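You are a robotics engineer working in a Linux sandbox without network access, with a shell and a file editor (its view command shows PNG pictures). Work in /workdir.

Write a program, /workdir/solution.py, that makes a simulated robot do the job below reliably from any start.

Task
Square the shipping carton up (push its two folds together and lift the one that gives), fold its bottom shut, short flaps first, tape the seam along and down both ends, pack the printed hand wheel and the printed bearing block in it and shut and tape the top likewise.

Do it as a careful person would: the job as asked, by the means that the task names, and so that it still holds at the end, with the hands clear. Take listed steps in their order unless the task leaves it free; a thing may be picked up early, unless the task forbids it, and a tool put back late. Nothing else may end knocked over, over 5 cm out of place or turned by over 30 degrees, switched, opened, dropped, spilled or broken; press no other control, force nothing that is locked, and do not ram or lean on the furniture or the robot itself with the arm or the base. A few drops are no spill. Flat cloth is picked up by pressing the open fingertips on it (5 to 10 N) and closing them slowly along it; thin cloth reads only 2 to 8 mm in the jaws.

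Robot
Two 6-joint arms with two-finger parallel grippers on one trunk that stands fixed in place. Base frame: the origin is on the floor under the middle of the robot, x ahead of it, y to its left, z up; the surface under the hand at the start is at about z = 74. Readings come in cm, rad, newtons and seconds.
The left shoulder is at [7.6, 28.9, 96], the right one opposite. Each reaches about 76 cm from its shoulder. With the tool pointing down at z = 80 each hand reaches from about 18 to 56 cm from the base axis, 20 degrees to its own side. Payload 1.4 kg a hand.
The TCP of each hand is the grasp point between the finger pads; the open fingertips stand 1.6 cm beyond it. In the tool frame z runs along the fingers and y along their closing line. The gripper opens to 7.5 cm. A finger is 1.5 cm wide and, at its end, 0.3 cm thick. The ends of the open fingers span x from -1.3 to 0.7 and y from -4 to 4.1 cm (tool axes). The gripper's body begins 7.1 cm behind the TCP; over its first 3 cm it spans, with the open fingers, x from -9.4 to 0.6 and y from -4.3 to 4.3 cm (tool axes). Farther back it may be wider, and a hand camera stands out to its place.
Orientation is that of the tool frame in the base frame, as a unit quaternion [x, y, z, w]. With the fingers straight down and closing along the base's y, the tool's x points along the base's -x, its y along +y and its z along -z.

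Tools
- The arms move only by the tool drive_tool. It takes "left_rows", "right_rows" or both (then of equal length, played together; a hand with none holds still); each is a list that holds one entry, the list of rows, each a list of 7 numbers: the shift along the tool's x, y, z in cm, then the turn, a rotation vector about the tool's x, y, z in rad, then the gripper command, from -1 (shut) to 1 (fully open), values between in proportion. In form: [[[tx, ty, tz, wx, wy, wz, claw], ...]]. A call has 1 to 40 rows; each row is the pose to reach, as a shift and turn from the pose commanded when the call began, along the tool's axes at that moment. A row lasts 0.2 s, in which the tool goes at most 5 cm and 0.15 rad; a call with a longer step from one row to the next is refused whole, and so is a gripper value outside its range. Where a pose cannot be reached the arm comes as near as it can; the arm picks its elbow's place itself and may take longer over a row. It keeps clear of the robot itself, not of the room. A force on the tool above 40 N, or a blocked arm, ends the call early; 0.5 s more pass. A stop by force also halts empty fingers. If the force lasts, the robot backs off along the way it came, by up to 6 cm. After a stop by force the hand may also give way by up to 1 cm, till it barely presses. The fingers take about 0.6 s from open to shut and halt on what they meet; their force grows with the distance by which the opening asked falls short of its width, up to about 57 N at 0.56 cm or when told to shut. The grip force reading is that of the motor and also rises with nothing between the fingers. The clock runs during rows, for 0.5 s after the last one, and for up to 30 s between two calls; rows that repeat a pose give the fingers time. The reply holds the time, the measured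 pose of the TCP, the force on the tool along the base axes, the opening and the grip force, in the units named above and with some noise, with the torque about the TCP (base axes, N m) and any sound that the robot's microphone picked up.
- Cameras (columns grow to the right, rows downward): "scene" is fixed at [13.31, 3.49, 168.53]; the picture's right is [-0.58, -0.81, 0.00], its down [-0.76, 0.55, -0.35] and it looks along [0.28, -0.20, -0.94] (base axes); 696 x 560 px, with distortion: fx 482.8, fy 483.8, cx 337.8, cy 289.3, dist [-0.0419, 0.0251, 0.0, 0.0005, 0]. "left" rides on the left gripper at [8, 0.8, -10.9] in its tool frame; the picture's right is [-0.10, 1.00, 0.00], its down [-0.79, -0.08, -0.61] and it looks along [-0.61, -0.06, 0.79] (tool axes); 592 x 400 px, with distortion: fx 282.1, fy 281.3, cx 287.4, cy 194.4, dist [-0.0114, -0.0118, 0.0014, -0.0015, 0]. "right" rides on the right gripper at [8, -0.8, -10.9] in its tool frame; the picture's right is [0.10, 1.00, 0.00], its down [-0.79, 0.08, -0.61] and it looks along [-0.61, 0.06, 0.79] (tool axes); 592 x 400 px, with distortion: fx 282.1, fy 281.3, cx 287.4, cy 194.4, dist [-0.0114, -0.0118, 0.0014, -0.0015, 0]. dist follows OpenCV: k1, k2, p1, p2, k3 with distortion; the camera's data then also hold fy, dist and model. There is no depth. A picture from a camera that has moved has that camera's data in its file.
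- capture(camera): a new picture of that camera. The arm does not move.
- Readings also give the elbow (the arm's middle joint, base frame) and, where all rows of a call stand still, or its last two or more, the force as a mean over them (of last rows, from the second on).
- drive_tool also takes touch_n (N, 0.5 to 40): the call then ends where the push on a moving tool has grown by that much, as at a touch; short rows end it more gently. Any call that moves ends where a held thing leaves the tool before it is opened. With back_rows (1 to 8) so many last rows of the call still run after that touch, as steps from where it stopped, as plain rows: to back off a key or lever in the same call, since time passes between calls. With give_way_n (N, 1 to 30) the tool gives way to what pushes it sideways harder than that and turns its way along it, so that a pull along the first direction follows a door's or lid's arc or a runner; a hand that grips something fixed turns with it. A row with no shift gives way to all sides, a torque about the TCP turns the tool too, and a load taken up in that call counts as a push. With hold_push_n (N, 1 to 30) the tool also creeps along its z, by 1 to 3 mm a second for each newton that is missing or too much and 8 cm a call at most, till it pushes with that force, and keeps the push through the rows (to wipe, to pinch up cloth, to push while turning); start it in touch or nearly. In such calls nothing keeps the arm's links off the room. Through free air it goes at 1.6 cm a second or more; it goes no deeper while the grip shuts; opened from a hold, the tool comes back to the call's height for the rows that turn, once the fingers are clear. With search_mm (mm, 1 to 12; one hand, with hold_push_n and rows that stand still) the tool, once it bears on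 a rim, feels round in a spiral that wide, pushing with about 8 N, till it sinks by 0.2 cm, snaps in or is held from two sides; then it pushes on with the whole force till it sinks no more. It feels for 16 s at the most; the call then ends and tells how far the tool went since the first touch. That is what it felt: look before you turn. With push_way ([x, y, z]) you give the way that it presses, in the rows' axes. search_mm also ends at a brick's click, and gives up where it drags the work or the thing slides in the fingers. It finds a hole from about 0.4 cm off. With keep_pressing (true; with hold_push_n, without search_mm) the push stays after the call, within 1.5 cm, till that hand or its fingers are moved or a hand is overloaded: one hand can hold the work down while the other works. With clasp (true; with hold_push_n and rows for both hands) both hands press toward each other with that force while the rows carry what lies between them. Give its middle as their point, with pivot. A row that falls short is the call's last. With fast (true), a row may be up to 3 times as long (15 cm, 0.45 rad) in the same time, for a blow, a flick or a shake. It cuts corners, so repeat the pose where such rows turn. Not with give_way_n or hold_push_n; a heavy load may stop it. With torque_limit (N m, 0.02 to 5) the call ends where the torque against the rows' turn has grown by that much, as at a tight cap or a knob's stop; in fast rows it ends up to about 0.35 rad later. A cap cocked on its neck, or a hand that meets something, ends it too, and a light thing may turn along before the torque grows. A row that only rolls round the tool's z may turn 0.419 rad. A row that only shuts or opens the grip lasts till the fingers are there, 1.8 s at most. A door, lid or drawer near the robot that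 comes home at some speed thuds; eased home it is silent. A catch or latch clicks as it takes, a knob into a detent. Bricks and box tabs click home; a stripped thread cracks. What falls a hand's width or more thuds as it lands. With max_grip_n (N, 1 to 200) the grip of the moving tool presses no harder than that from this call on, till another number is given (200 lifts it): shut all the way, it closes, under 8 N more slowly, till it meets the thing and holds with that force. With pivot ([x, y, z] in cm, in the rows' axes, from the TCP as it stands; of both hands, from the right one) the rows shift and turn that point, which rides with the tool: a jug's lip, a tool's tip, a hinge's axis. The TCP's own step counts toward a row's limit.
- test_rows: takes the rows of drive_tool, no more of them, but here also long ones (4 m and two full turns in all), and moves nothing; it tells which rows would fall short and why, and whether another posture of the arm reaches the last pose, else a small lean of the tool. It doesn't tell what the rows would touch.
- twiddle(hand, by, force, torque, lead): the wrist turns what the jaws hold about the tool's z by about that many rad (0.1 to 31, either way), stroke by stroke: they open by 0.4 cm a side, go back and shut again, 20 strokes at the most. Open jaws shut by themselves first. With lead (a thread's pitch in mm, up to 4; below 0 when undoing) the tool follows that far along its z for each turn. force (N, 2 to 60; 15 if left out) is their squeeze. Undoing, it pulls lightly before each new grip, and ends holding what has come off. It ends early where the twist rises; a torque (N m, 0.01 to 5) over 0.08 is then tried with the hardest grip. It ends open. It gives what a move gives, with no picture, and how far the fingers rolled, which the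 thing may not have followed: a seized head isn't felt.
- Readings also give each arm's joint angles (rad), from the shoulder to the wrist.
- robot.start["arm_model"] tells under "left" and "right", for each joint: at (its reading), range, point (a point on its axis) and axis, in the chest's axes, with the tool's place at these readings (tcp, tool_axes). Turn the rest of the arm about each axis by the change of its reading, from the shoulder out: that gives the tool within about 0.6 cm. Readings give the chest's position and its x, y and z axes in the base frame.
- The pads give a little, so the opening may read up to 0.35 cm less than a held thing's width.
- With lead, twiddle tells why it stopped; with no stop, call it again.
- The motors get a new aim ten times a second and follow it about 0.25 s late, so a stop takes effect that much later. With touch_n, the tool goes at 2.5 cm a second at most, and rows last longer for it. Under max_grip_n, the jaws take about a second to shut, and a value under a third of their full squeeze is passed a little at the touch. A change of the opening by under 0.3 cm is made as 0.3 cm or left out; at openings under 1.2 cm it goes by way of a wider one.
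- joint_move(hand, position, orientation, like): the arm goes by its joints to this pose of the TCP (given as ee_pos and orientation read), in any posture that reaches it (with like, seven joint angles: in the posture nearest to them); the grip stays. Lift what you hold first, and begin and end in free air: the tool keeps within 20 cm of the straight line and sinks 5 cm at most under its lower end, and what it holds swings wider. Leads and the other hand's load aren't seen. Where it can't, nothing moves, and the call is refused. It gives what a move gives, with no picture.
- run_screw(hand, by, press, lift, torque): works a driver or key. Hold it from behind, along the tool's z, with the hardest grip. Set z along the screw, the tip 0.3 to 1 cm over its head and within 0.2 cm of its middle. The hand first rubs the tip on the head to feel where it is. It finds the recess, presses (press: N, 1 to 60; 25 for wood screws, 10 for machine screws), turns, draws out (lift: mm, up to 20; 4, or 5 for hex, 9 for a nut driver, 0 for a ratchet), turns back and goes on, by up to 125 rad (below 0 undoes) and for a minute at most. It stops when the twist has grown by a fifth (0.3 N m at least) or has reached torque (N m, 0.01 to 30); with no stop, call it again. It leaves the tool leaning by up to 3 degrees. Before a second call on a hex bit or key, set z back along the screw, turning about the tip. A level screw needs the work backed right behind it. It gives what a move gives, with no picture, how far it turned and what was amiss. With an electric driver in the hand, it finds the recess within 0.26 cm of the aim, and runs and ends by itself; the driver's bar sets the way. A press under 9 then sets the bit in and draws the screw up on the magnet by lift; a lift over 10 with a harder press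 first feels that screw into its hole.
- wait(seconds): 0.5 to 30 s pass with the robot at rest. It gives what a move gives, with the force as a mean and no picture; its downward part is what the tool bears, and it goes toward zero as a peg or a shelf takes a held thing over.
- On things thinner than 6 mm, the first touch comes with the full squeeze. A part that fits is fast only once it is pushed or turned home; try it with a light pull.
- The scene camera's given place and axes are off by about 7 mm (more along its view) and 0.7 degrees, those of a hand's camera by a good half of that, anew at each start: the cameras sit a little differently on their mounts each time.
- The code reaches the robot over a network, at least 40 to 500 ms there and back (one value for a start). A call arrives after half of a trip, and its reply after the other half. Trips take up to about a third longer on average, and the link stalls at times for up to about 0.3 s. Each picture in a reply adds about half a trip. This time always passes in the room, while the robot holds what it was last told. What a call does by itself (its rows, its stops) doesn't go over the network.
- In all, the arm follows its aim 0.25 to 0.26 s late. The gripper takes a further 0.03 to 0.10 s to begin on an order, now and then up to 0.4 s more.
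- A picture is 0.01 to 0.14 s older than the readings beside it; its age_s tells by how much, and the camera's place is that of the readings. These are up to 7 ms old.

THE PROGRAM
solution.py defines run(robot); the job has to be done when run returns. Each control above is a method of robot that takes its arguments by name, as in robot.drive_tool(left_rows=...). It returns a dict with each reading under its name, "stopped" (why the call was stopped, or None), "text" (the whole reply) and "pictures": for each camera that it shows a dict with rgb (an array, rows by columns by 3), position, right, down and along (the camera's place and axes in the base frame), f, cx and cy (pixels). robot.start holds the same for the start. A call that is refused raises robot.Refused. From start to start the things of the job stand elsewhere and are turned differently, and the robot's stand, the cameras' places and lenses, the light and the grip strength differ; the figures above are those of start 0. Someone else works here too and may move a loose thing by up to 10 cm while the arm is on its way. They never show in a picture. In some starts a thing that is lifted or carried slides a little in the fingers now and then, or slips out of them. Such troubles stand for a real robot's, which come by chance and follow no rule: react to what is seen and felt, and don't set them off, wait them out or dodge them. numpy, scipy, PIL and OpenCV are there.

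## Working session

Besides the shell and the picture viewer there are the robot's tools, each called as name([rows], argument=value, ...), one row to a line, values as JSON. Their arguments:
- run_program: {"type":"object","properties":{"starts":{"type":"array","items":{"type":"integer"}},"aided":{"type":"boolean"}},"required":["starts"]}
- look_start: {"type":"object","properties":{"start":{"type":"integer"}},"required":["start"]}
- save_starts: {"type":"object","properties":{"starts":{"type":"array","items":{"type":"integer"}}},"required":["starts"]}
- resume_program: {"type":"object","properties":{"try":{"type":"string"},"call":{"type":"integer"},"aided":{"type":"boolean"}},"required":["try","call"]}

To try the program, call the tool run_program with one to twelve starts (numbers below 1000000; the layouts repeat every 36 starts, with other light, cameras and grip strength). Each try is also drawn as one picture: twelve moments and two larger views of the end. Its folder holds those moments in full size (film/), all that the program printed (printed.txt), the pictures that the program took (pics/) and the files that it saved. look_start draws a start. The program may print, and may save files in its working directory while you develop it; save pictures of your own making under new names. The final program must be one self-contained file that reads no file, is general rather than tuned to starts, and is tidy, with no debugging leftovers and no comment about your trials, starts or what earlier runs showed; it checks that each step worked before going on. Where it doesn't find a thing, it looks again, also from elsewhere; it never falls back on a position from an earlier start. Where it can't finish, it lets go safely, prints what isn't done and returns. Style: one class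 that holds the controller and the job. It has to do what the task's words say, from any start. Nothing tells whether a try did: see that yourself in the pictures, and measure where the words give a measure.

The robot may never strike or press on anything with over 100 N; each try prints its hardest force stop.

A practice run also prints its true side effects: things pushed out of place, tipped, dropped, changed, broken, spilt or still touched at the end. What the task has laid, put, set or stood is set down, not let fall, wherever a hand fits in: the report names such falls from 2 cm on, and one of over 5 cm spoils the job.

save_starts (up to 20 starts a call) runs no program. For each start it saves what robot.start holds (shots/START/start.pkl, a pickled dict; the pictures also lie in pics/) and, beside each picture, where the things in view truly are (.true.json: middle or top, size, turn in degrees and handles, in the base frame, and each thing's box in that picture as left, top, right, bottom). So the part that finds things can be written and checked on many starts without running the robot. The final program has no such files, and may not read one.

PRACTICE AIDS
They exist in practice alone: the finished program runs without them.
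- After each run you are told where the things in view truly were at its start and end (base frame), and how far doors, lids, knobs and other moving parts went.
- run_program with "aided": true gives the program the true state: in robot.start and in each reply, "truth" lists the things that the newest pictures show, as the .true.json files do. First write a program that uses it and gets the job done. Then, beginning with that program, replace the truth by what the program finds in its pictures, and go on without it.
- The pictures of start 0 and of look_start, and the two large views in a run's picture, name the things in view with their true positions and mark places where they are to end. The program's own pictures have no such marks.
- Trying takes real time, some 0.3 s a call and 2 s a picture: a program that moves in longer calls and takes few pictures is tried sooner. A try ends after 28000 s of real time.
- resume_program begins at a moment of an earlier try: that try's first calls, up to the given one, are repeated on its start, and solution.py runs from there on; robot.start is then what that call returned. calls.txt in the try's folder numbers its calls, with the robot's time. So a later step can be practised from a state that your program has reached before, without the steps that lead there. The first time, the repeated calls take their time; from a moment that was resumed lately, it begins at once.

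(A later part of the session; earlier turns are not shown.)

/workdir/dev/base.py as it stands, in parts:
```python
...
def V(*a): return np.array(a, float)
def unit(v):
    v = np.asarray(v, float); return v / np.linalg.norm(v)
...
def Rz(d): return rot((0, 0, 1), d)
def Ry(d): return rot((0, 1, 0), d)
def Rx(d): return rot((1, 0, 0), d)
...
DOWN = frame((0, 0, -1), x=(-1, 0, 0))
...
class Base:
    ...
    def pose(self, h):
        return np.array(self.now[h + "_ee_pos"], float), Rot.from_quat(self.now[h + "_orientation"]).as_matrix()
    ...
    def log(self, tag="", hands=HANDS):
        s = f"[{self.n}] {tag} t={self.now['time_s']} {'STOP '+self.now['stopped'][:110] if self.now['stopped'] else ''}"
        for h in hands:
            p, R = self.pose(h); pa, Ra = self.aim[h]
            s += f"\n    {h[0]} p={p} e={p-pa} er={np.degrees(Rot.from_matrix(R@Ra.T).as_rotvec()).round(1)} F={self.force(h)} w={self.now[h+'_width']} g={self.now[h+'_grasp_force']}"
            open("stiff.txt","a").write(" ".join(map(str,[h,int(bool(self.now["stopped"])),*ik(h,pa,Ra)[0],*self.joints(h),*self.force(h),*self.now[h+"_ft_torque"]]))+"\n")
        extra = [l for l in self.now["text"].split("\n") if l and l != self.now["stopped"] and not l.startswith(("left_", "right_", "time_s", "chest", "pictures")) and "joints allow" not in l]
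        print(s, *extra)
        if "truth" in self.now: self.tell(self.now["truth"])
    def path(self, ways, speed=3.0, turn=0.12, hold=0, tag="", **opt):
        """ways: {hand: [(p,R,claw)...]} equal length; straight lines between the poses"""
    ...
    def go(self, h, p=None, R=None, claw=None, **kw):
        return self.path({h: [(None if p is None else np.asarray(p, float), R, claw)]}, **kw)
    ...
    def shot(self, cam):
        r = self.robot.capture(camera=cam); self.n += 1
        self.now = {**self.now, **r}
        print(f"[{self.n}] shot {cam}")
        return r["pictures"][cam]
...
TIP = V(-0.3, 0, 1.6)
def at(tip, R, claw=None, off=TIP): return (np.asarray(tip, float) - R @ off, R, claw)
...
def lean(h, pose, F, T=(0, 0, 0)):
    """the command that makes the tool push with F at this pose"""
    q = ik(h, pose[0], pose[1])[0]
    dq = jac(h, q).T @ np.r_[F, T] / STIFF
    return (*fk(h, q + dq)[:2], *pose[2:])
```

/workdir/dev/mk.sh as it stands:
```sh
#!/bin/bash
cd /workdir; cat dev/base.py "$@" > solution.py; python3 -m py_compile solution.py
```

resume_program(try="runs/006_start27", call=9, aided=true)

```text
start 27: the program ran to its end; ended at 28 s after 11 calls; force stops 0; side effects: post carton is still touched; post carton back is still touched; post carton left is still touched; picture: runs/008_start27/film.png
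truly, at the start (base frame, cm): shipping carton middle [43.2, -5.5, 74.2], turned -90.0 degrees; printed hand wheel middle [33.0, 9.2, 75.5], turned 38.0 degrees; shipping carton inside top [39.0, -5.5, 81.8], turned -90.0 degrees; printed bearing block middle [57.3, 16.7, 75.7], turned 49.0 degrees; shipping carton back bottom flap middle [34.6, -20.5, 75.1], turned to 0.0 degrees (shut 90.0, open 0.0); shipping carton front bottom flap middle [34.6, -5.5, 74.2], turned to 0.0 degrees (shut 90.0, open 0.0); shipping carton left bottom flap middle [35.0, -2.5, 74.8], turned to 0.0 degrees (shut 90.0, open 0.0); shipping carton back wall middle [43.2, -20.5, 75.1], turned to 178.0 degrees (shut 90.0, open 0.0); shipping carton left wall middle [43.2, -2.5, 74.8], turned to 2.0 degrees (shut 90.0, open 0.0); shipping carton back top flap middle [51.8, -20.5, 75.1], turned to 0.0 degrees (shut 90.0, open 0.0); shipping carton front top flap middle [51.8, -5.5, 74.2], turned to 0.0 degrees (shut 90.0, open 0.0); shipping carton left top flap middle [51.4, -2.5, 74.8], turned to 0.0 degrees (shut 90.0, open 0.0); red tape gun middle [46.6, -44.1, 76.9], turned 10.0 degrees
truly, at the end (base frame, cm): shipping carton middle [43.3, -5.7, 74.2], turned -91.0 degrees; printed hand wheel middle [33.0, 9.2, 75.5], turned 38.0 degrees; shipping carton inside top [39.1, -5.7, 81.9], turned -91.0 degrees; printed bearing block middle [57.3, 16.7, 75.7], turned 49.0 degrees; shipping carton left wall middle [43.3, -2.5, 76.3], turned to 12.8 degrees (shut 90.0, open 0.0); shipping carton right wall middle [43.1, -23.6, 75.8], turned to 12.8 degrees (shut 90.0, open 0.0); shipping carton left bottom flap middle [35.1, -2.4, 76.3], turned to 0.0 degrees (shut 90.0, open 0.0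); shipping carton back wall middle [43.1, -20.3, 77.9], turned to 167.2 degrees (shut 90.0, open 0.0); shipping carton right bottom flap middle [34.8, -23.4, 75.8], turned to -0.0 degrees (shut 90.0, open 0.0); shipping carton left top flap middle [51.6, -2.6, 76.3], turned to 0.0 degrees (shut 90.0, open 0.0); red tape gun middle [46.6, -44.1, 76.9], turned 10.0 degrees; shipping carton back bottom flap middle [34.5, -20.2, 77.9], turned to 0.0 degrees (shut 90.0, open 0.0); shipping carton front bottom flap middle [34.6, -5.6, 74.2], turned to 0.0 degrees (shut 90.0, open 0.0); shipping carton front top flap middle [51.9, -5.8, 74.2], turned to 0.0 degrees (shut 90.0, open 0.0); shipping carton back top flap middle [51.7, -20.4, 77.9], turned to 0.0 degrees (shut 90.0, open 0.0); stepper driver middle [52.7, -64.5, 75.1], turned 100.0 degrees
truly, parts that move: shipping carton back bottom flap turns from 90 (shut) to 0 (open) degrees: 0 at the start, 0 to 0 on the way, 0 at the end; shipping carton front bottom flap turns from 90 (shut) to 0 (open) degrees: 0 at the start, 0 to 0 on the way, 0 at the end; shipping carton left bottom flap turns from 90 (shut) to 0 (open) degrees: 0 at the start, 0 to 0 on the way, 0 at the end; shipping carton back wall turns from 90 (shut) to 0 (open) degrees: 178 at the start, 167.2 to 178 on the way, 167.2 at the end; shipping carton left wall turns from 90 (shut) to 0 (open) degrees: 2 at the start, 2 to 12.8 on the way, 12.8 at the end; shipping carton back top flap turns from 90 (shut) to 0 (open) degrees: 0 at the start, 0 to 0 on the way, 0 at the end; shipping carton front top flap turns from 90 (shut) to 0 (open) degrees: 0 at the start, 0 to 0 on the way, 0 at the end; shipping carton left top flap turns from 90 (shut)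 to 0 (open) degrees: 0 at the start, 0 to 0 on the way, 0 at the end
.01  77.03] e=[ 0.64 -1.92 -1.06] er=[-6.4 -1.8  0.3] F=[-0.8 -6.6  0.2] w=0.0 g=44.7
      truth: C@[43.5, -5.6, 74.4] y-90.0 t1 lW=2 rW=2 bW=178 l_b=0 r_b=-0 f_b=0 b_b=0 l_t=0 f_t=0 b_t=0 red tape gun@[46.6, -44.1, 76.9] y10.0 t0
[3]  t=19.5 
    l p=[42.7   5.83 76.15] e=[ 0.01  1.71 -1.37] er=[5.7 0.6 1.6] F=[-2.6 10.8  1.9] w=0.0 g=44.7
    r p=[ 42.31 -31.95  78.48] e=[ 0.6  -1.82 -1.07] er=[-6.3 -1.6  0.3] F=[ -0.5 -10.2  -1.6] w=0.0 g=44.4
      truth: C@[43.5, -5.7, 74.8] y-91.0 t3 lW=2 rW=2 bW=178 l_b=0 r_b=-0 f_b=0 b_b=0 l_t=0 f_t=0 b_t=0 red tape gun@[46.6, -44.1, 76.9] y10.0 t0
[4]  t=21.1 
    l p=[42.68  5.8  76.2 ] e=[-0.03  2.32 -1.88] er=[7.7 0.9 2.4] F=[-1.8 10.8 -0.5] w=0.0 g=44.5
    r p=[ 42.32 -31.84  78.63] e=[ 0.87 -2.38 -1.36] er=[-8.1 -2.2  0.5] F=[  1.2 -10.9  -0.3] w=0.0 g=43.8
      truth: C@[43.4, -5.7, 74.6] y-90.0 t2 lW=6 rW=6 bW=174 l_b=0 r_b=-0 f_b=0 b_b=0 l_t=0 f_t=0 b_t=0 red tape gun@[46.6, -44.1, 76.9] y10.0 t0
[5]  t=22.7 
    l p=[42.68  5.71 76.22] e=[-0.02  2.85 -2.44] er=[9.3 1.2 3.2] F=[-0.9 13.7 -0.1] w=0.0 g=44.5
    r p=[ 42.18 -31.66  78.84] e=[ 0.99 -2.85 -1.61] er=[-9.7 -2.9  0.9] F=[ -1.9 -11.7   1.6] w=0.0 g=45.0
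      truth: C@[43.2, -5.7, 74.2] y-90.0 t0 lW=12 rW=12 bW=168 l_b=0 r_b=-0 b_b=0 f_b=0 l_t=0 f_t=0 b_t=0 red tape gun@[46.6, -44.1, 76.9] y10.0 t0
[6]  t=24.3 
    l p=[42.73  5.65 76.25] e=[ 0.06  3.38 -3.  ] er=[11.   1.   3.9] F=[-1.6 16.6  0. ] w=0.0 g=44.2
    r p=[ 42.16 -31.57  78.85] e=[ 1.21 -3.39 -2.09] er=[-11.6  -3.9   0.9] F=[ -2.3 -14.3   2.9] w=0.0 g=44.5
      truth: C@[43.2, -5.7, 74.2] y-90.0 t0 lW=12 rW=12 bW=168 l_b=0 r_b=-0 b_b=0 f_b=0 l_t=0 f_t=0 b_t=0 red tape gun@[46.6, -44.1, 76.9] y10.0 t0
[7]  t=25.9 
    l p=[42.79  5.53 76.32] e=[ 0.17  3.83 -3.53] er=[13.   1.3  4.7] F=[ 0.1 18.8  0. ] w=0.0 g=44.4
    r p=[ 42.11 -31.43  78.89] e=[ 1.4  -3.86 -2.56] er=[-13.7  -4.6   1.3] F=[ -1.4 -18.5   2.4] w=0.0 g=44.6
      truth: C@[43.2, -5.7, 74.2] y-90.0 t0 lW=12 rW=12 bW=168 l_b=0 r_b=-0 b_b=0 f_b=0 l_t=0 f_t=0 b_t=0 red tape gun@[46.6, -44.1, 76.9] y10.0 t0
[8]  t=27.4 
    l p=[42.96  5.5  76.36] e=[ 0.42  4.35 -4.1 ] er=[14.5  1.   5.8] F=[ 0.4 21.4 -0.8] w=0.0 g=44.0
    r p=[ 41.95 -31.37  78.96] e=[ 1.46 -4.39 -3.02] er=[-15.4  -5.2   1.3] F=[  0.2 -22.    2.4] w=0.0 g=44.4
      truth: C@[43.3, -5.7, 74.2] y-91.0 t0 lW=13 rW=13 bW=167 l_b=0 r_b=-0 b_b=0 f_b=0 l_t=0 f_t=0 b_t=0 red tape gun@[46.6, -44.1, 76.9] y10.0 t0
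[9] shot scene
[10] shot right
[11] shot left
```

```bash
cd /workdir; cat > dev/e2c.py <<'E'
def run(robot):
    b = Base(robot)
    RL = Rx(-35) @ Ry(-15) @ DOWN; RR = Rx(35) @ Ry(-15) @ DOWN
    pl = V(42.7,5.7,76.2); 
    b.aim["left"] = lean("left",(pl,RL),V(0,-14,1))[:2]
    def pr(a, r=15.3): return V(42.3,-16.5-r*np.cos(np.radians(a)),75.9+r*np.sin(np.radians(a)))
    b.aim["right"] = lean("right",(V(42.3,-31.6,78.8),RR),V(0,12,0))[:2]
    def step(a, F):
        f = unit(V(0,5.7,76.2)-pr(a)*V(0,1,1))*F
        b.path({"left":[lean("left",(pl,RL,-1),-f*V(0,1,0))],"right":[lean("right",(pr(a),RR,-1),f)]}, speed=1, hold=2, tag=f"a={a}")
    for a,F in [(15,8),(25,5),(35,4),(45,3),(60,2),(70,2)]: step(a,F)
    b.shot("scene")
    b.go("right", pr(60,19), speed=1, hold=3)
    b.go("right", pr(40,22), speed=1, hold=3)
    b.go("right", b.aim["right"][0]+V(0,-3,5), speed=1, hold=3)
    b.now=robot.wait(seconds=10); b.log()
    b.shot("scene")
E
dev/mk.sh dev/e2c.py
```

```text
(no output)
```

resume_program(try="runs/008_start27", call=14, aided=true)

```text
start 27: the program ran to its end; ended at 50 s after 12 calls; force stops 0; side effects: post carton left is still touched; picture: runs/009_start27/film.png
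truly, at the start (base frame, cm): shipping carton middle [43.2, -5.5, 74.2], turned -90.0 degrees; printed hand wheel middle [33.0, 9.2, 75.5], turned 38.0 degrees; shipping carton inside top [39.0, -5.5, 81.8], turned -90.0 degrees; printed bearing block middle [57.3, 16.7, 75.7], turned 49.0 degrees; shipping carton back bottom flap middle [34.6, -20.5, 75.1], turned to 0.0 degrees (shut 90.0, open 0.0); shipping carton front bottom flap middle [34.6, -5.5, 74.2], turned to 0.0 degrees (shut 90.0, open 0.0); shipping carton left bottom flap middle [35.0, -2.5, 74.8], turned to 0.0 degrees (shut 90.0, open 0.0); shipping carton back wall middle [43.2, -20.5, 75.1], turned to 178.0 degrees (shut 90.0, open 0.0); shipping carton left wall middle [43.2, -2.5, 74.8], turned to 2.0 degrees (shut 90.0, open 0.0); shipping carton back top flap middle [51.8, -20.5, 75.1], turned to 0.0 degrees (shut 90.0, open 0.0); shipping carton front top flap middle [51.8, -5.5, 74.2], turned to 0.0 degrees (shut 90.0, open 0.0); shipping carton left top flap middle [51.4, -2.5, 74.8], turned to 0.0 degrees (shut 90.0, open 0.0); red tape gun middle [46.6, -44.1, 76.9], turned 10.0 degrees
truly, at the end (base frame, cm): shipping carton middle [43.8, -6.3, 74.2], turned -92.0 degrees; printed hand wheel middle [33.0, 9.2, 75.5], turned 38.0 degrees; shipping carton inside top [39.6, -6.2, 81.8], turned -92.0 degrees; printed bearing block middle [57.3, 16.7, 75.7], turned 49.0 degrees; shipping carton left wall middle [43.9, -2.8, 77.0], turned to 19.3 degrees (shut 90.0, open 0.0); shipping carton left bottom flap middle [35.7, -2.5, 77.0], turned to -0.0 degrees (shut 90.0, open 0.0); shipping carton left top flap middle [52.2, -3.1, 77.0], turned to -0.0 degrees (shut 90.0, open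 0.0); shipping carton front bottom flap middle [35.2, -6.0, 74.2], turned to 0.0 degrees (shut 90.0, open 0.0); shipping carton front top flap middle [52.4, -6.6, 74.2], turned to 0.0 degrees (shut 90.0, open 0.0); red tape gun middle [46.6, -44.1, 76.9], turned 10.0 degrees; shipping carton right wall middle [43.2, -23.9, 76.7], turned to 19.3 degrees (shut 90.0, open 0.0); shipping carton back wall middle [43.3, -20.4, 79.5], turned to 160.7 degrees (shut 90.0, open 0.0); shipping carton right bottom flap middle [35.0, -23.7, 76.7], turned to -0.1 degrees (shut 90.0, open 0.0); shipping carton right top flap middle [51.5, -24.2, 76.7], turned to -0.1 degrees (shut 90.0, open 0.0); shipping carton back bottom flap middle [34.7, -20.2, 79.5], turned to 0.0 degrees (shut 90.0, open 0.0); shipping carton back top flap middle [52.0, -20.7, 79.5], turned to 0.0 degrees (shut 90.0, open 0.0)
truly, parts that move: shipping carton back bottom flap turns from 90 (shut) to 0 (open) degrees: 0 at the start, 0 to 0 on the way, 0 at the end; shipping carton front bottom flap turns from 90 (shut) to 0 (open) degrees: 0 at the start, 0 to 0 on the way, 0 at the end; shipping carton left bottom flap turns from 90 (shut) to 0 (open) degrees: 0 at the start, 0 to 0 on the way, -0 at the end; shipping carton back wall turns from 90 (shut) to 0 (open) degrees: 178 at the start, 109.8 to 178 on the way, 160.7 at the end; shipping carton left wall turns from 90 (shut) to 0 (open) degrees: 2 at the start, 2 to 70.2 on the way, 19.3 at the end; shipping carton back top flap turns from 90 (shut) to 0 (open) degrees: 0 at the start, 0 to 0 on the way, 0 at the end; shipping carton front top flap turns from 90 (shut) to 0 (open) degrees: 0 at the start, 0 to 0 on the way, 0 at the end; shipping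 carton left top flap turns from 90 (shut) to 0 (open) degrees: 0 at the start, 0 to 0 on the way, -0 at the end
5  0. ] F=[  0.2 -10.    0.9] w=0.0 g=44.2
      truth: C@[43.3, -5.4, 75.5] y-89.0 t7 lW=15 rW=15 bW=165 l_b=0 r_b=-0 f_b=0 b_b=0 l_t=0 f_t=0 b_t=0 red tape gun@[46.6, -44.1, 76.9] y10.0 t0
[4] a=45 t=28.8 
    l p=[42.64  6.23 75.95] e=[-0.13  1.17 -0.71] er=[2.8 0.6 0.9] F=[0.6 4.6 1.1] w=0.0 g=44.4
    r p=[ 42.39 -27.75  86.39] e=[ 0.33 -0.98 -0.57] er=[-1.6  0.2 -0. ] F=[ 1.  -2.5  0.3] w=0.0 g=44.5
      truth: C@[43.9, -5.5, 74.3] y-92.0 t1 lW=43 rW=43 bW=137 l_b=0 r_b=-0 f_b=0 b_b=0 l_t=0 b_t=0 f_t=0 red tape gun@[46.6, -44.1, 76.9] y10.0 t0
[5] a=60 t=30.6 
    l p=[42.62  6.23 75.91] e=[-0.12  0.94 -0.58] er=[2.2 0.4 0.9] F=[-1.3  5.4  3.6] w=0.0 g=44.7
    r p=[ 42.45 -24.42  89.  ] e=[ 0.29 -0.58 -0.27] er=[-0.2  0.4 -0.1] F=[ 0.8 -2.3  0.4] w=0.0 g=44.5
      truth: C@[43.8, -5.6, 74.3] y-92.0 t0 lW=60 rW=60 bW=120 l_b=0 r_b=-0 f_b=0 b_b=0 l_t=0 b_t=0 f_t=0 red tape gun@[46.6, -44.1, 76.9] y10.0 t0
[6] a=70 t=32.2 
    l p=[42.62  6.23 75.91] e=[-0.12  0.93 -0.57] er=[2.  0.4 0.8] F=[-1.2  6.1  3.8] w=0.0 g=44.6
    r p=[ 42.44 -22.02  90.17] e=[ 0.27 -0.56 -0.2 ] er=[ 0.2  0.5 -0.2] F=[ 0.6 -2.  -0.4] w=0.0 g=44.5
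      truth: C@[43.8, -5.7, 74.3] y-93.0 t1 lW=70 rW=70 bW=110 l_b=0 r_b=-0 f_b=0 b_b=0 l_t=0 b_t=0 f_t=0 red tape gun@[46.6, -44.1, 76.9] y10.0 t0
[7] shot scene
[8]  t=34.5 
    r p=[ 42.51 -26.27  92.3 ] e=[ 0.21 -0.27 -0.05] er=[ 0.9  0.8 -0.4] F=[-2.1  1.5  0.3] w=0.0 g=44.0
      truth: C@[43.8, -6.3, 74.2] y-92.0 t0 lW=19 bW=161 rW=19 l_b=-0 f_b=0 b_b=0 r_b=-0 l_t=-0 b_t=0 r_t=-0 red tape gun@[46.6, -44.1, 76.9] y10.0 t0
[9]  t=37.3 
    r p=[ 42.42 -33.63  89.78] e=[ 0.12 -0.28 -0.26] er=[ 0.9  0.9 -0.3] F=[-2.   1.2 -0.1] w=0.0 g=44.4
      truth: C@[43.8, -6.3, 74.2] y-92.0 t0 lW=19 rW=19 bW=161 l_b=-0 f_b=0 r_b=-0 b_b=0 l_t=-0 r_t=-0 b_t=0 red tape gun@[46.6, -44.1, 76.9] y10.0 t0
[10]  t=39.7 
    r p=[ 42.41 -36.74  94.81] e=[ 0.11 -0.39 -0.23] er=[ 0.8  0.9 -0.4] F=[-2.   1.6  0.2] w=0.0 g=44.6
      truth: C@[43.8, -6.3, 74.2] y-92.0 t0 lW=19 rW=19 bW=161 l_b=-0 f_b=0 r_b=-0 b_b=0 l_t=-0 r_t=-0 b_t=0 red tape gun@[46.6, -44.1, 76.9] y10.0 t0
[10]  t=50.2 
    l p=[42.5   5.64 76.16] e=[-0.24  0.34 -0.32] er=[0.7 0.2 0.1] F=[1.1 0.7 0.5] w=0.0 g=44.5
    r p=[ 42.43 -36.75  94.81] e=[ 0.13 -0.4  -0.23] er=[ 0.8  0.9 -0.4] F=[-0.6  1.2 -0.7] w=0.0 g=44.7
      truth: C@[43.8, -6.3, 74.2] y-92.0 t0 lW=19 rW=19 bW=161 l_b=-0 f_b=0 r_b=-0 b_b=0 l_t=-0 r_t=-0 b_t=0 red tape gun@[46.6, -44.1, 76.9] y10.0 t0
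[11] shot scene
```

```bash
cd /workdir; cat runs/008_start27/calls.txt | tr '\n' ';'; cut -c1-150 runs/009_start27/printed.txt
```

```text
1 3.2 s drive_tool;2 3.3 s capture;3 6.5 s drive_tool;4 8.1 s drive_tool;5 10.1 s drive_tool;6 11.9 s drive_tool;7 13.6 s drive_tool;8 13.7 s capture;9 13.8 s capture;10 15.9 s drive_tool;11 17.7 s drive_tool;12 19.5 s drive_tool;13 21.1 s drive_tool;14 22.7 s drive_tool;15 24.3 s drive_tool;16 25.9 s drive_tool;17 27.4 s drive_tool;18 27.5 s capture;19 27.6 s capture;20 27.7 s capture;[1] a=15 t=24.1 
    l p=[42.51  5.95 76.01] e=[-0.32  1.98 -1.5 ] er=[5.3 0.7 1.7] F=[ 2.4  8.2 -0.4] w=0.0 g=44.0
    r p=[ 42.29 -31.45  79.61] e=[ 0.71 -2.   -1.24] er=[-5.3 -1.4  0.4] F=[ 0.6 -9.8 -0.8] w=0.0 g=44.2
      truth: C@[43.2, -5.6, 74.2] y-90.0 t0 lW=14 rW=14 bW=166 l_b=0 r_b=-0 f_b=0 b_b=0 l_t=0 f_t=0 b_t=0 red tape gun@[46.6, -44.1, 76.9] y10.0 t0
[2] a=25 t=25.6 
    l p=[42.6   6.14 75.99] e=[-0.2   1.53 -1.01] er=[3.9 0.7 1.3] F=[-0.8  6.7  1.9] w=0.0 g=44.0
    r p=[ 42.45 -31.03  81.84] e=[ 0.59 -1.75 -1.07] er=[-4.1 -0.8  0.3] F=[-0.3 -8.3 -0.9] w=0.0 g=44.7
      truth: C@[43.2, -5.5, 74.9] y-90.0 t4 lW=14 rW=14 bW=166 l_b=0 r_b=-0 f_b=0 b_b=0 l_t=0 f_t=0 b_t=0 red tape gun@[46.6, -44.1, 76.9] y10.0 t0
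[3] a=35 t=27.2 
    l p=[42.62  6.18 75.95] e=[-0.16  1.34 -0.88] er=[3.6 0.8 1.1] F=[-2.   6.6  3.4] w=0.0 g=43.9
    r p=[ 42.74 -30.45  83.93] e=[ 0.78 -2.22 -1.13] er=[-5.3 -1.5  0. ] F=[  0.2 -10.    0.9] w=0.0 g=44.2
      truth: C@[43.3, -5.4, 75.5] y-89.0 t7 lW=15 rW=15 bW=165 l_b=0 r_b=-0 f_b=0 b_b=0 l_t=0 f_t=0 b_t=0 red tape gun@[46.6, -44.1, 76.9] y10.0 t0
[4] a=45 t=28.8 
    l p=[42.64  6.23 75.95] e=[-0.13  1.17 -0.71] er=[2.8 0.6 0.9] F=[0.6 4.6 1.1] w=0.0 g=44.4
    r p=[ 42.39 -27.75  86.39] e=[ 0.33 -0.98 -0.57] er=[-1.6  0.2 -0. ] F=[ 1.  -2.5  0.3] w=0.0 g=44.5
      truth: C@[43.9, -5.5, 74.3] y-92.0 t1 lW=43 rW=43 bW=137 l_b=0 r_b=-0 f_b=0 b_b=0 l_t=0 b_t=0 f_t=0 red tape gun@[46.6, -44.1, 76.9] y10.0 t0
[5] a=60 t=30.6 
    l p=[42.62  6.23 75.91] e=[-0.12  0.94 -0.58] er=[2.2 0.4 0.9] F=[-1.3  5.4  3.6] w=0.0 g=44.7
    r p=[ 42.45 -24.42  89.  ] e=[ 0.29 -0.58 -0.27] er=[-0.2  0.4 -0.1] F=[ 0.8 -2.3  0.4] w=0.0 g=44.5
      truth: C@[43.8, -5.6, 74.3] y-92.0 t0 lW=60 rW=60 bW=120 l_b=0 r_b=-0 f_b=0 b_b=0 l_t=0 b_t=0 f_t=0 red tape gun@[46.6, -44.1, 76.9] y10.0 t0
[6] a=70 t=32.2 
    l p=[42.62  6.23 75.91] e=[-0.12  0.93 -0.57] er=[2.  0.4 0.8] F=[-1.2  6.1  3.8] w=0.0 g=44.6
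    r p=[ 42.44 -22.02  90.17] e=[ 0.27 -0.56 -0.2 ] er=[ 0.2  0.5 -0.2] F=[ 0.6 -2.  -0.4] w=0.0 g=44.5
      truth: C@[43.8, -5.7, 74.3] y-93.0 t1 lW=70 rW=70 bW=110 l_b=0 r_b=-0 f_b=0 b_b=0 l_t=0 b_t=0 f_t=0 red tape gun@[46.6, -44.1, 76.9] y10.0 t0
[7] shot scene
[8]  t=34.5 
    r p=[ 42.51 -26.27  92.3 ] e=[ 0.21 -0.27 -0.05] er=[ 0.9  0.8 -0.4] F=[-2.1  1.5  0.3] w=0.0 g=44.0
      truth: C@[43.8, -6.3, 74.2] y-92.0 t0 lW=19 bW=161 rW=19 l_b=-0 f_b=0 b_b=0 r_b=-0 l_t=-0 b_t=0 r_t=-0 red tape gun@[46.6, -44.1, 76.9] y10.0 t0
[9]  t=37.3 
    r p=[ 42.42 -33.63  89.78] e=[ 0.12 -0.28 -0.26] er=[ 0.9  0.9 -0.3] F=[-2.   1.2 -0.1] w=0.0 g=44.4
      truth: C@[43.8, -6.3, 74.2] y-92.0 t0 lW=19 rW=19 bW=161 l_b=-0 f_b=0 r_b=-0 b_b=0 l_t=-0 r_t=-0 b_t=0 red tape gun@[46.6, -44.1, 76.9] y10.0 t0
[10]  t=39.7 
    r p=[ 42.41 -36.74  94.81] e=[ 0.11 -0.39 -0.23] er=[ 0.8  0.9 -0.4] F=[-2.   1.6  0.2] w=0.0 g=44.6
      truth: C@[43.8, -6.3, 74.2] y-92.0 t0 lW=19 rW=19 bW=161 l_b=-0 f_b=0 r_b=-0 b_b=0 l_t=-0 r_t=-0 b_t=0 red tape gun@[46.6, -44.1, 76.9] y10.0 t0
[10]  t=50.2 
    l p=[42.5   5.64 76.16] e=[-0.24  0.34 -0.32] er=[0.7 0.2 0.1] F=[1.1 0.7 0.5] w=0.0 g=44.5
    r p=[ 42.43 -36.75  94.81] e=[ 0.13 -0.4  -0.23] er=[ 0.8  0.9 -0.4] F=[-0.6  1.2 -0.7] w=0.0 g=44.7
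      truth: C@[43.8, -6.3, 74.2] y-92.0 t0 lW=19 rW=19 bW=161 l_b=-0 f_b=0 r_b=-0 b_b=0 l_t=-0 r_t=-0 b_t=0 red tape gun@[46.6, -44.1, 76.9] y10.0 t0
[11] shot scene
```

```bash
cd /workdir; cat runs/009_start27/calls.txt | tr '\n' ';'; cat > dev/e2d.py <<'E'
def run(robot):
    b = Base(robot)
    RL = Rx(-35) @ Ry(-15) @ DOWN; RR = Rx(35) @ Ry(-15) @ DOWN
    pl = V(42.7,5.7,76.2); 
    b.aim["left"] = lean("left",(pl,RL),V(0,-1.3,0))[:2]
    def pr(a, r=15.3): return V(42.3,-16.5-r*np.cos(np.radians(a)),75.9+r*np.sin(np.radians(a)))
    b.aim["right"] = (b.pose("right")[0]-V(0.27,-0.56,-0.2), RR)
    tl = pl+RL@TIP
    RL2 = Rx(-55) @ Ry(-15) @ DOWN
    b.path({"left":[at(tl+V(0,0,.1),RL2)]})
    def step(a, F, r=15.3):
        f = unit(V(0,5.7,76.2)-pr(a)*V(0,1,1))*F
        b.path({"right":[lean("right",(pr(a,r),RR,-1),f)]}, speed=1, hold=2, tag=f"a={a}")
    for a,F,r in [(80,2,15),(90,2,14.5),(100,2,14),(110,2,14),(120,2,14),(130,2,14)]: step(a,F,r)
    b.shot("scene")
    b.path({"right":[(pr(a,14),RR) for a in (120,110,100,90)]+[(pr(80,16),RR),(pr(70,19),RR),(pr(60,23),RR)]}, speed=1, hold=3)
    b.go("left", b.aim["left"][0]+V(0,5,5))
    b.shot("scene")
E
dev/mk.sh dev/e2d.py
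```

```text
1 3.2 s drive_tool;2 3.3 s capture;3 6.5 s drive_tool;4 8.1 s drive_tool;5 10.1 s drive_tool;6 11.9 s drive_tool;7 13.6 s drive_tool;8 13.7 s capture;9 13.8 s capture;10 15.9 s drive_tool;11 17.7 s drive_tool;12 19.5 s drive_tool;13 21.1 s drive_tool;14 22.7 s drive_tool;15 24.1 s drive_tool;16 25.6 s drive_tool;17 27.2 s drive_tool;18 28.8 s drive_tool;19 30.6 s drive_tool;20 32.2 s drive_tool;21 32.3 s capture;22 34.5 s drive_tool;23 37.3 s drive_tool;24 39.7 s drive_tool;25 50.2 s wait;26 50.3 s capture;
```

resume_program(try="runs/009_start27", call=20, aided=true)

```text
start 27: the program ran to its end; ended at 51 s after 11 calls; force stops 0; side effects: none; picture: runs/010_start27/film.png
truly, at the start (base frame, cm): shipping carton middle [43.2, -5.5, 74.2], turned -90.0 degrees; printed hand wheel middle [33.0, 9.2, 75.5], turned 38.0 degrees; shipping carton inside top [39.0, -5.5, 81.8], turned -90.0 degrees; printed bearing block middle [57.3, 16.7, 75.7], turned 49.0 degrees; shipping carton back bottom flap middle [34.6, -20.5, 75.1], turned to 0.0 degrees (shut 90.0, open 0.0); shipping carton front bottom flap middle [34.6, -5.5, 74.2], turned to 0.0 degrees (shut 90.0, open 0.0); shipping carton left bottom flap middle [35.0, -2.5, 74.8], turned to 0.0 degrees (shut 90.0, open 0.0); shipping carton back wall middle [43.2, -20.5, 75.1], turned to 178.0 degrees (shut 90.0, open 0.0); shipping carton left wall middle [43.2, -2.5, 74.8], turned to 2.0 degrees (shut 90.0, open 0.0); shipping carton back top flap middle [51.8, -20.5, 75.1], turned to 0.0 degrees (shut 90.0, open 0.0); shipping carton front top flap middle [51.8, -5.5, 74.2], turned to 0.0 degrees (shut 90.0, open 0.0); shipping carton left top flap middle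 [51.4, -2.5, 74.8], turned to 0.0 degrees (shut 90.0, open 0.0); red tape gun middle [46.6, -44.1, 76.9], turned 10.0 degrees
truly, at the end (base frame, cm): shipping carton middle [43.4, -7.5, 74.2], turned -95.0 degrees; printed hand wheel middle [33.0, 9.2, 75.5], turned 38.0 degrees; shipping carton inside top [39.2, -7.1, 81.8], turned -95.0 degrees; printed bearing block middle [57.3, 16.7, 75.7], turned 49.0 degrees; shipping carton left wall middle [44.1, 2.0, 81.8], turned to 81.0 degrees (shut 90.0, open 0.0); shipping carton left bottom flap middle [35.9, 2.7, 81.8], turned to 0.0 degrees (shut 90.0, open 0.0); shipping carton left top flap middle [52.4, 1.3, 81.8], turned to 0.0 degrees (shut 90.0, open 0.0); shipping carton right wall middle [42.4, -19.3, 81.8], turned to 81.0 degrees (shut 90.0, open 0.0); shipping carton right top flap middle [50.6, -20.0, 81.7], turned to -0.0 degrees (shut 90.0, open 0.0); shipping carton right bottom flap middle [34.2, -18.6, 81.7], turned to -0.0 degrees (shut 90.0, open 0.0); shipping carton back wall middle [43.2, -9.8, 89.4], turned to 99.0 degrees (shut 90.0, open 0.0); shipping carton front bottom flap middle [34.8, -6.8, 74.2], turned to 0.3 degrees (shut 90.0, open 0.0); shipping carton back top flap middle [51.8, -10.5, 89.4], turned to 0.0 degrees (shut 90.0, open 0.0); shipping carton back bottom flap middle [34.6, -9.1, 89.4], turned to 0.0 degrees (shut 90.0, open 0.0); red tape gun middle [46.6, -44.1, 76.9], turned 10.0 degrees; carton leaflet middle [76.6, -15.0, 87.3], turned -90.0 degrees
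truly, parts that move: shipping carton back bottom flap turns from 90 (shut) to 0 (open) degrees: 0 at the start, 0 to 0 on the way, 0 at the end; shipping carton front bottom flap turns from 90 (shut) to 0 (open) degrees: 0 at the start, 0 to 0.3 on the way, 0.3 at the end; shipping carton left bottom flap turns from 90 (shut) to 0 (open) degrees: 0 at the start, 0 to 0 on the way, 0 at the end; shipping carton back wall turns from 90 (shut) to 0 (open) degrees: 178 at the start, 45 to 178 on the way, 99 at the end; shipping carton left wall turns from 90 (shut) to 0 (open) degrees: 2 at the start, 2 to 135 on the way, 81 at the end; shipping carton back top flap turns from 90 (shut) to 0 (open) degrees: 0 at the start, 0 to 0 on the way, 0 at the end; shipping carton front top flap turns from 90 (shut) to 0 (open) degrees: 0 at the start, 0 to 0 on the way, 0 at the end; shipping carton left top flap turns from 90 (shut) to 0 (open) degrees: 0 at the start, 0 to 0 on the way, 0 at the end
[1]  t=33.4 
    l p=[42.74  6.58 75.75] e=[ 0.04  0.52 -0.19] er=[0.8 0.3 0.7] F=[-0.8  6.4  5. ] w=0.0 g=44.3
      truth: C@[43.8, -5.8, 74.3] y-93.0 t0 lW=71 rW=71 bW=109 l_b=0 r_b=-0 f_b=0 b_b=0 l_t=0 b_t=0 f_t=0 red tape gun@[46.6, -44.1, 76.9] y10.0 t0
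[2] a=80 t=35.0 
    r p=[ 42.46 -19.43  90.76] e=[ 0.28 -0.56  0.02] er=[ 1.   1.  -0.4] F=[ 2.  -2.1  0.2] w=0.0 g=44.6
      truth: C@[43.8, -5.9, 74.3] y-93.0 t0 lW=82 rW=82 bW=98 l_b=0 r_b=-0 f_b=0 b_b=0 l_t=0 b_t=0 f_t=0 red tape gun@[46.6, -44.1, 76.9] y10.0 t0
[3] a=90 t=36.6 
    r p=[ 42.55 -16.49  90.93] e=[ 0.36 -0.19  0.48] er=[ 2.4  0.5 -0.2] F=[ 1.3 -2.6  3. ] w=0.0 g=44.2
      truth: C@[43.8, -5.9, 74.3] y-93.0 t1 lW=93 rW=93 bW=87 l_b=0 r_b=-0 f_b=0 b_b=0 l_t=0 b_t=0 f_t=0 red tape gun@[46.6, -44.1, 76.9] y10.0 t0
[4] a=100 t=38.1 
    r p=[ 42.43 -13.81  90.63] e=[0.24 0.09 0.91] er=[3.4 0.7 0. ] F=[-0.2 -0.8  4.1] w=0.0 g=44.6
      truth: C@[43.8, -5.9, 74.3] y-93.0 t1 lW=104 rW=104 bW=76 l_b=0 r_b=-0 f_b=-0 b_b=0 l_t=0 b_t=0 f_t=0 red tape gun@[46.6, -44.1, 76.9] y10.0 t0
[5] a=110 t=39.7 
    r p=[ 42.42 -11.36  89.99] e=[0.22 0.2  0.92] er=[3.6 0.6 0.2] F=[ 0.  -0.6  4.5] w=0.0 g=44.8
      truth: C@[43.8, -5.9, 74.3] y-93.0 t1 lW=114 rW=114 bW=66 l_b=0 r_b=-0 f_b=-0 b_b=0 l_t=0 b_t=0 f_t=0 red tape gun@[46.6, -44.1, 76.9] y10.0 t0
[6] a=120 t=41.3 
    r p=[42.48 -9.51 88.73] e=[ 0.28 -0.14  0.71] er=[ 2.4  0.8 -0.2] F=[-1.  -3.1  2. ] w=0.0 g=44.3
      truth: C@[43.7, -7.0, 74.7] y-94.0 t3 lW=127 rW=127 bW=53 l_b=0 r_b=-0 b_b=0 f_b=0 l_t=0 b_t=0 f_t=0 red tape gun@[46.6, -44.1, 76.9] y10.0 t0
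[7] a=130 t=42.9 
    r p=[42.28 -8.38 87.6 ] e=[ 0.08 -1.    0.99] er=[ 1.   1.5 -0.6] F=[ -4.2 -16.7  16.7] w=0.0 g=44.5
      truth: C@[43.3, -7.5, 75.0] y-95.0 t5 lW=135 rW=135 bW=45 l_b=0 r_b=-0 b_b=0 f_b=0 l_t=0 b_t=0 f_t=0 red tape gun@[46.6, -44.1, 76.9] y10.0 t0
[8] shot scene
[9]  t=49.6 
    r p=[ 42.59 -28.35  95.62] e=[ 0.29 -0.35 -0.2 ] er=[ 1.8  1.2 -0.3] F=[-2.3  0.4 -0.8] w=0.0 g=44.2
      truth: C@[43.4, -7.5, 74.2] y-95.0 t0 lW=81 rW=81 bW=99 l_b=0 f_b=0 r_b=-0 b_b=0 l_t=0 f_t=0 r_t=-0 b_t=0 red tape gun@[46.6, -44.1, 76.9] y10.0 t0
[10]  t=50.8 
    l p=[42.56 11.19 80.81] e=[-0.14  0.13 -0.13] er=[0.  0.5 0.2] F=[ 2.  -0.6 -1.3] w=0.0 g=44.4
      truth: C@[43.4, -7.5, 74.2] y-95.0 t0 lW=81 rW=81 bW=99 l_b=0 r_b=-0 f_b=0 b_b=0 l_t=0 r_t=-0 b_t=0 f_t=0 red tape gun@[46.6, -44.1, 76.9] y10.0 t0
[11] shot scene
```

```bash
cd /workdir; python3 - <<'E'
import cv2,glob,numpy as np
f=sorted(glob.glob('runs/010_start27/pics/*_scene.png'))[-2:]
cv2.imwrite('/tmp/a.png',np.hstack([cv2.resize(np.clip(cv2.imread(x)[90:420,180:600]*1.7,0,255).astype(np.uint8),None,fx=1.8,fy=1.8,interpolation=cv2.INTER_CUBIC) for x in f]))
E
```

```text
(no output)
```

View /tmp/a.png

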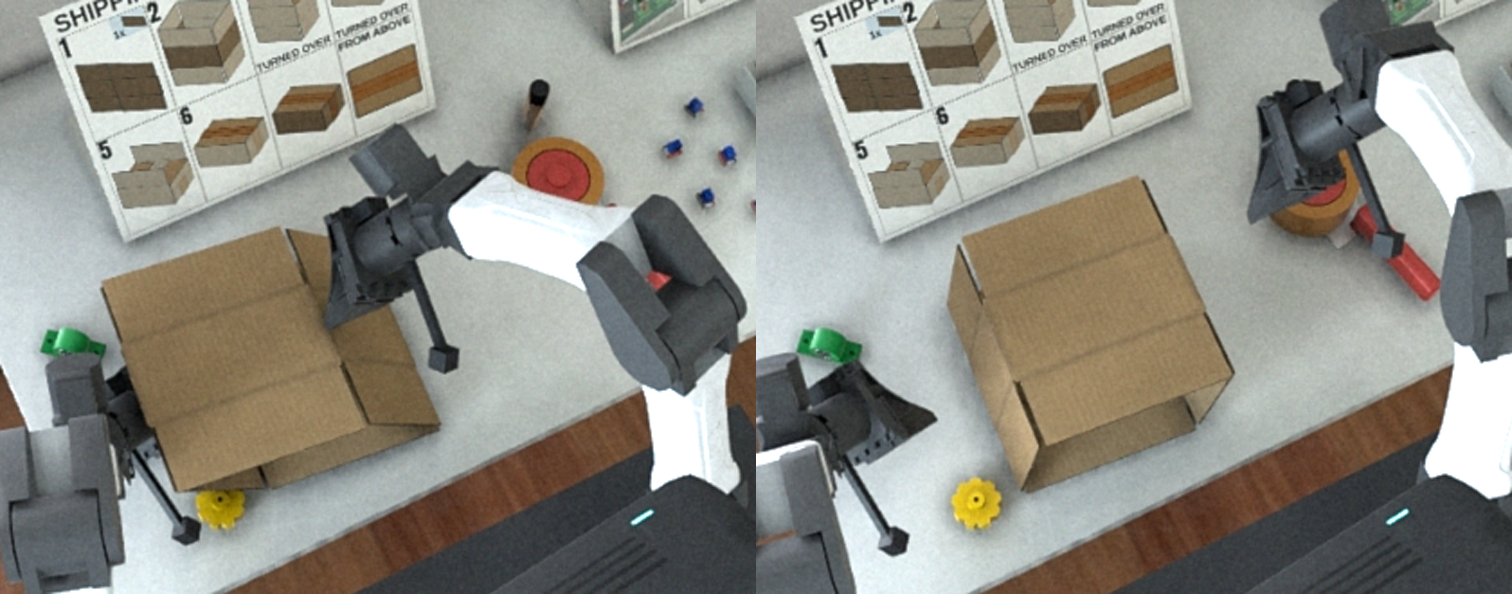

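```bash
cd /workdir; cat >> dev/base.py <<'E'
def project(pic, P):
    d = np.asarray(P, float) - pic["position"]
    z = d @ pic["along"]; x = d @ pic["right"] / z; y = d @ pic["down"] / z
    k1, k2, p1, p2, k3 = pic["dist"]; r = x * x + y * y; g = 1 + r * (k1 + r * (k2 + r * k3))
    return np.stack([pic["cx"] + pic["f"] * (x * g + 2 * p1 * x * y + p2 * (r + 2 * x * x)), pic["cy"] + pic["fy"] * (y * g + p1 * (r + 2 * y * y) + 2 * p2 * x * y)], -1)
def rectify(pic, o, ex, ey, nx, ny, res=0.1):
    i, j = np.meshgrid(np.arange(nx), np.arange(ny))
    uv = project(pic, o + i[..., None] * res * ex + j[..., None] * res * ey).astype(np.float32)
    return cv2.remap(pic["rgb"], uv[..., 0], uv[..., 1], cv2.INTER_CUBIC)
def loadpic(f):
    import json
    p = {k: (np.array(v) if isinstance(v, list) else v) for k, v in json.load(open(f[:-4] + ".json")).items()}
    p["rgb"] = cv2.imread(f)[:, :, ::-1].copy(); return p
E
python3 - <<'E'
import sys; sys.path.insert(0,'/workdir/dev')
from base import *
def grid(im,res,u0,v0):
    im=np.clip(im*1.4,0,255).astype(np.uint8)[:,:,::-1].copy()
    for u in range(-16,19,2):
        x=int((u-u0)/res); cv2.line(im,(x,0),(x,im.shape[0]),(255,255,0) if u==0 else (255,160,0),1); cv2.putText(im,str(u),(x+2,12),0,.45,(0,0,255),1)
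    for v in range(-8,9,2):
        y=int((v0-v)/res); cv2.line(im,(0,y),(im.shape[1],y),(255,255,0) if v==0 else (255,160,0),1); cv2.putText(im,str(v),(2,y-2),0,.45,(0,0,255),1)
    return im
out=[]
for f,c,yaw in [('shots/7/pics/000_scene.png',(41.6,-49.1),10),('runs/005_start2/pics/016_right.png',(44.3,-34.9),5),('runs/005_start2/pics/007_right.png',(44.3,-34.9),5)]:
    pic=loadpic(f)
    if 'shots' in f: pic['rgb']=pickle.load(open(f.split('/pics')[0]+'/start.pkl','rb'))['pictures']['scene']['rgb']
    u=Rz(yaw)@V(1,0,0); v=Rz(yaw)@V(0,1,0)
    row=[]
    for z in (79.3,74.2):
        row.append(grid(rectify(pic,V(*c,z)-17*u+9*v,u,-v,900,450,0.04),0.04,-17,9))
    out.append(np.hstack(row))
cv2.imwrite('/tmp/a.png',np.vstack(out))
E
```

```text
(no output)
```

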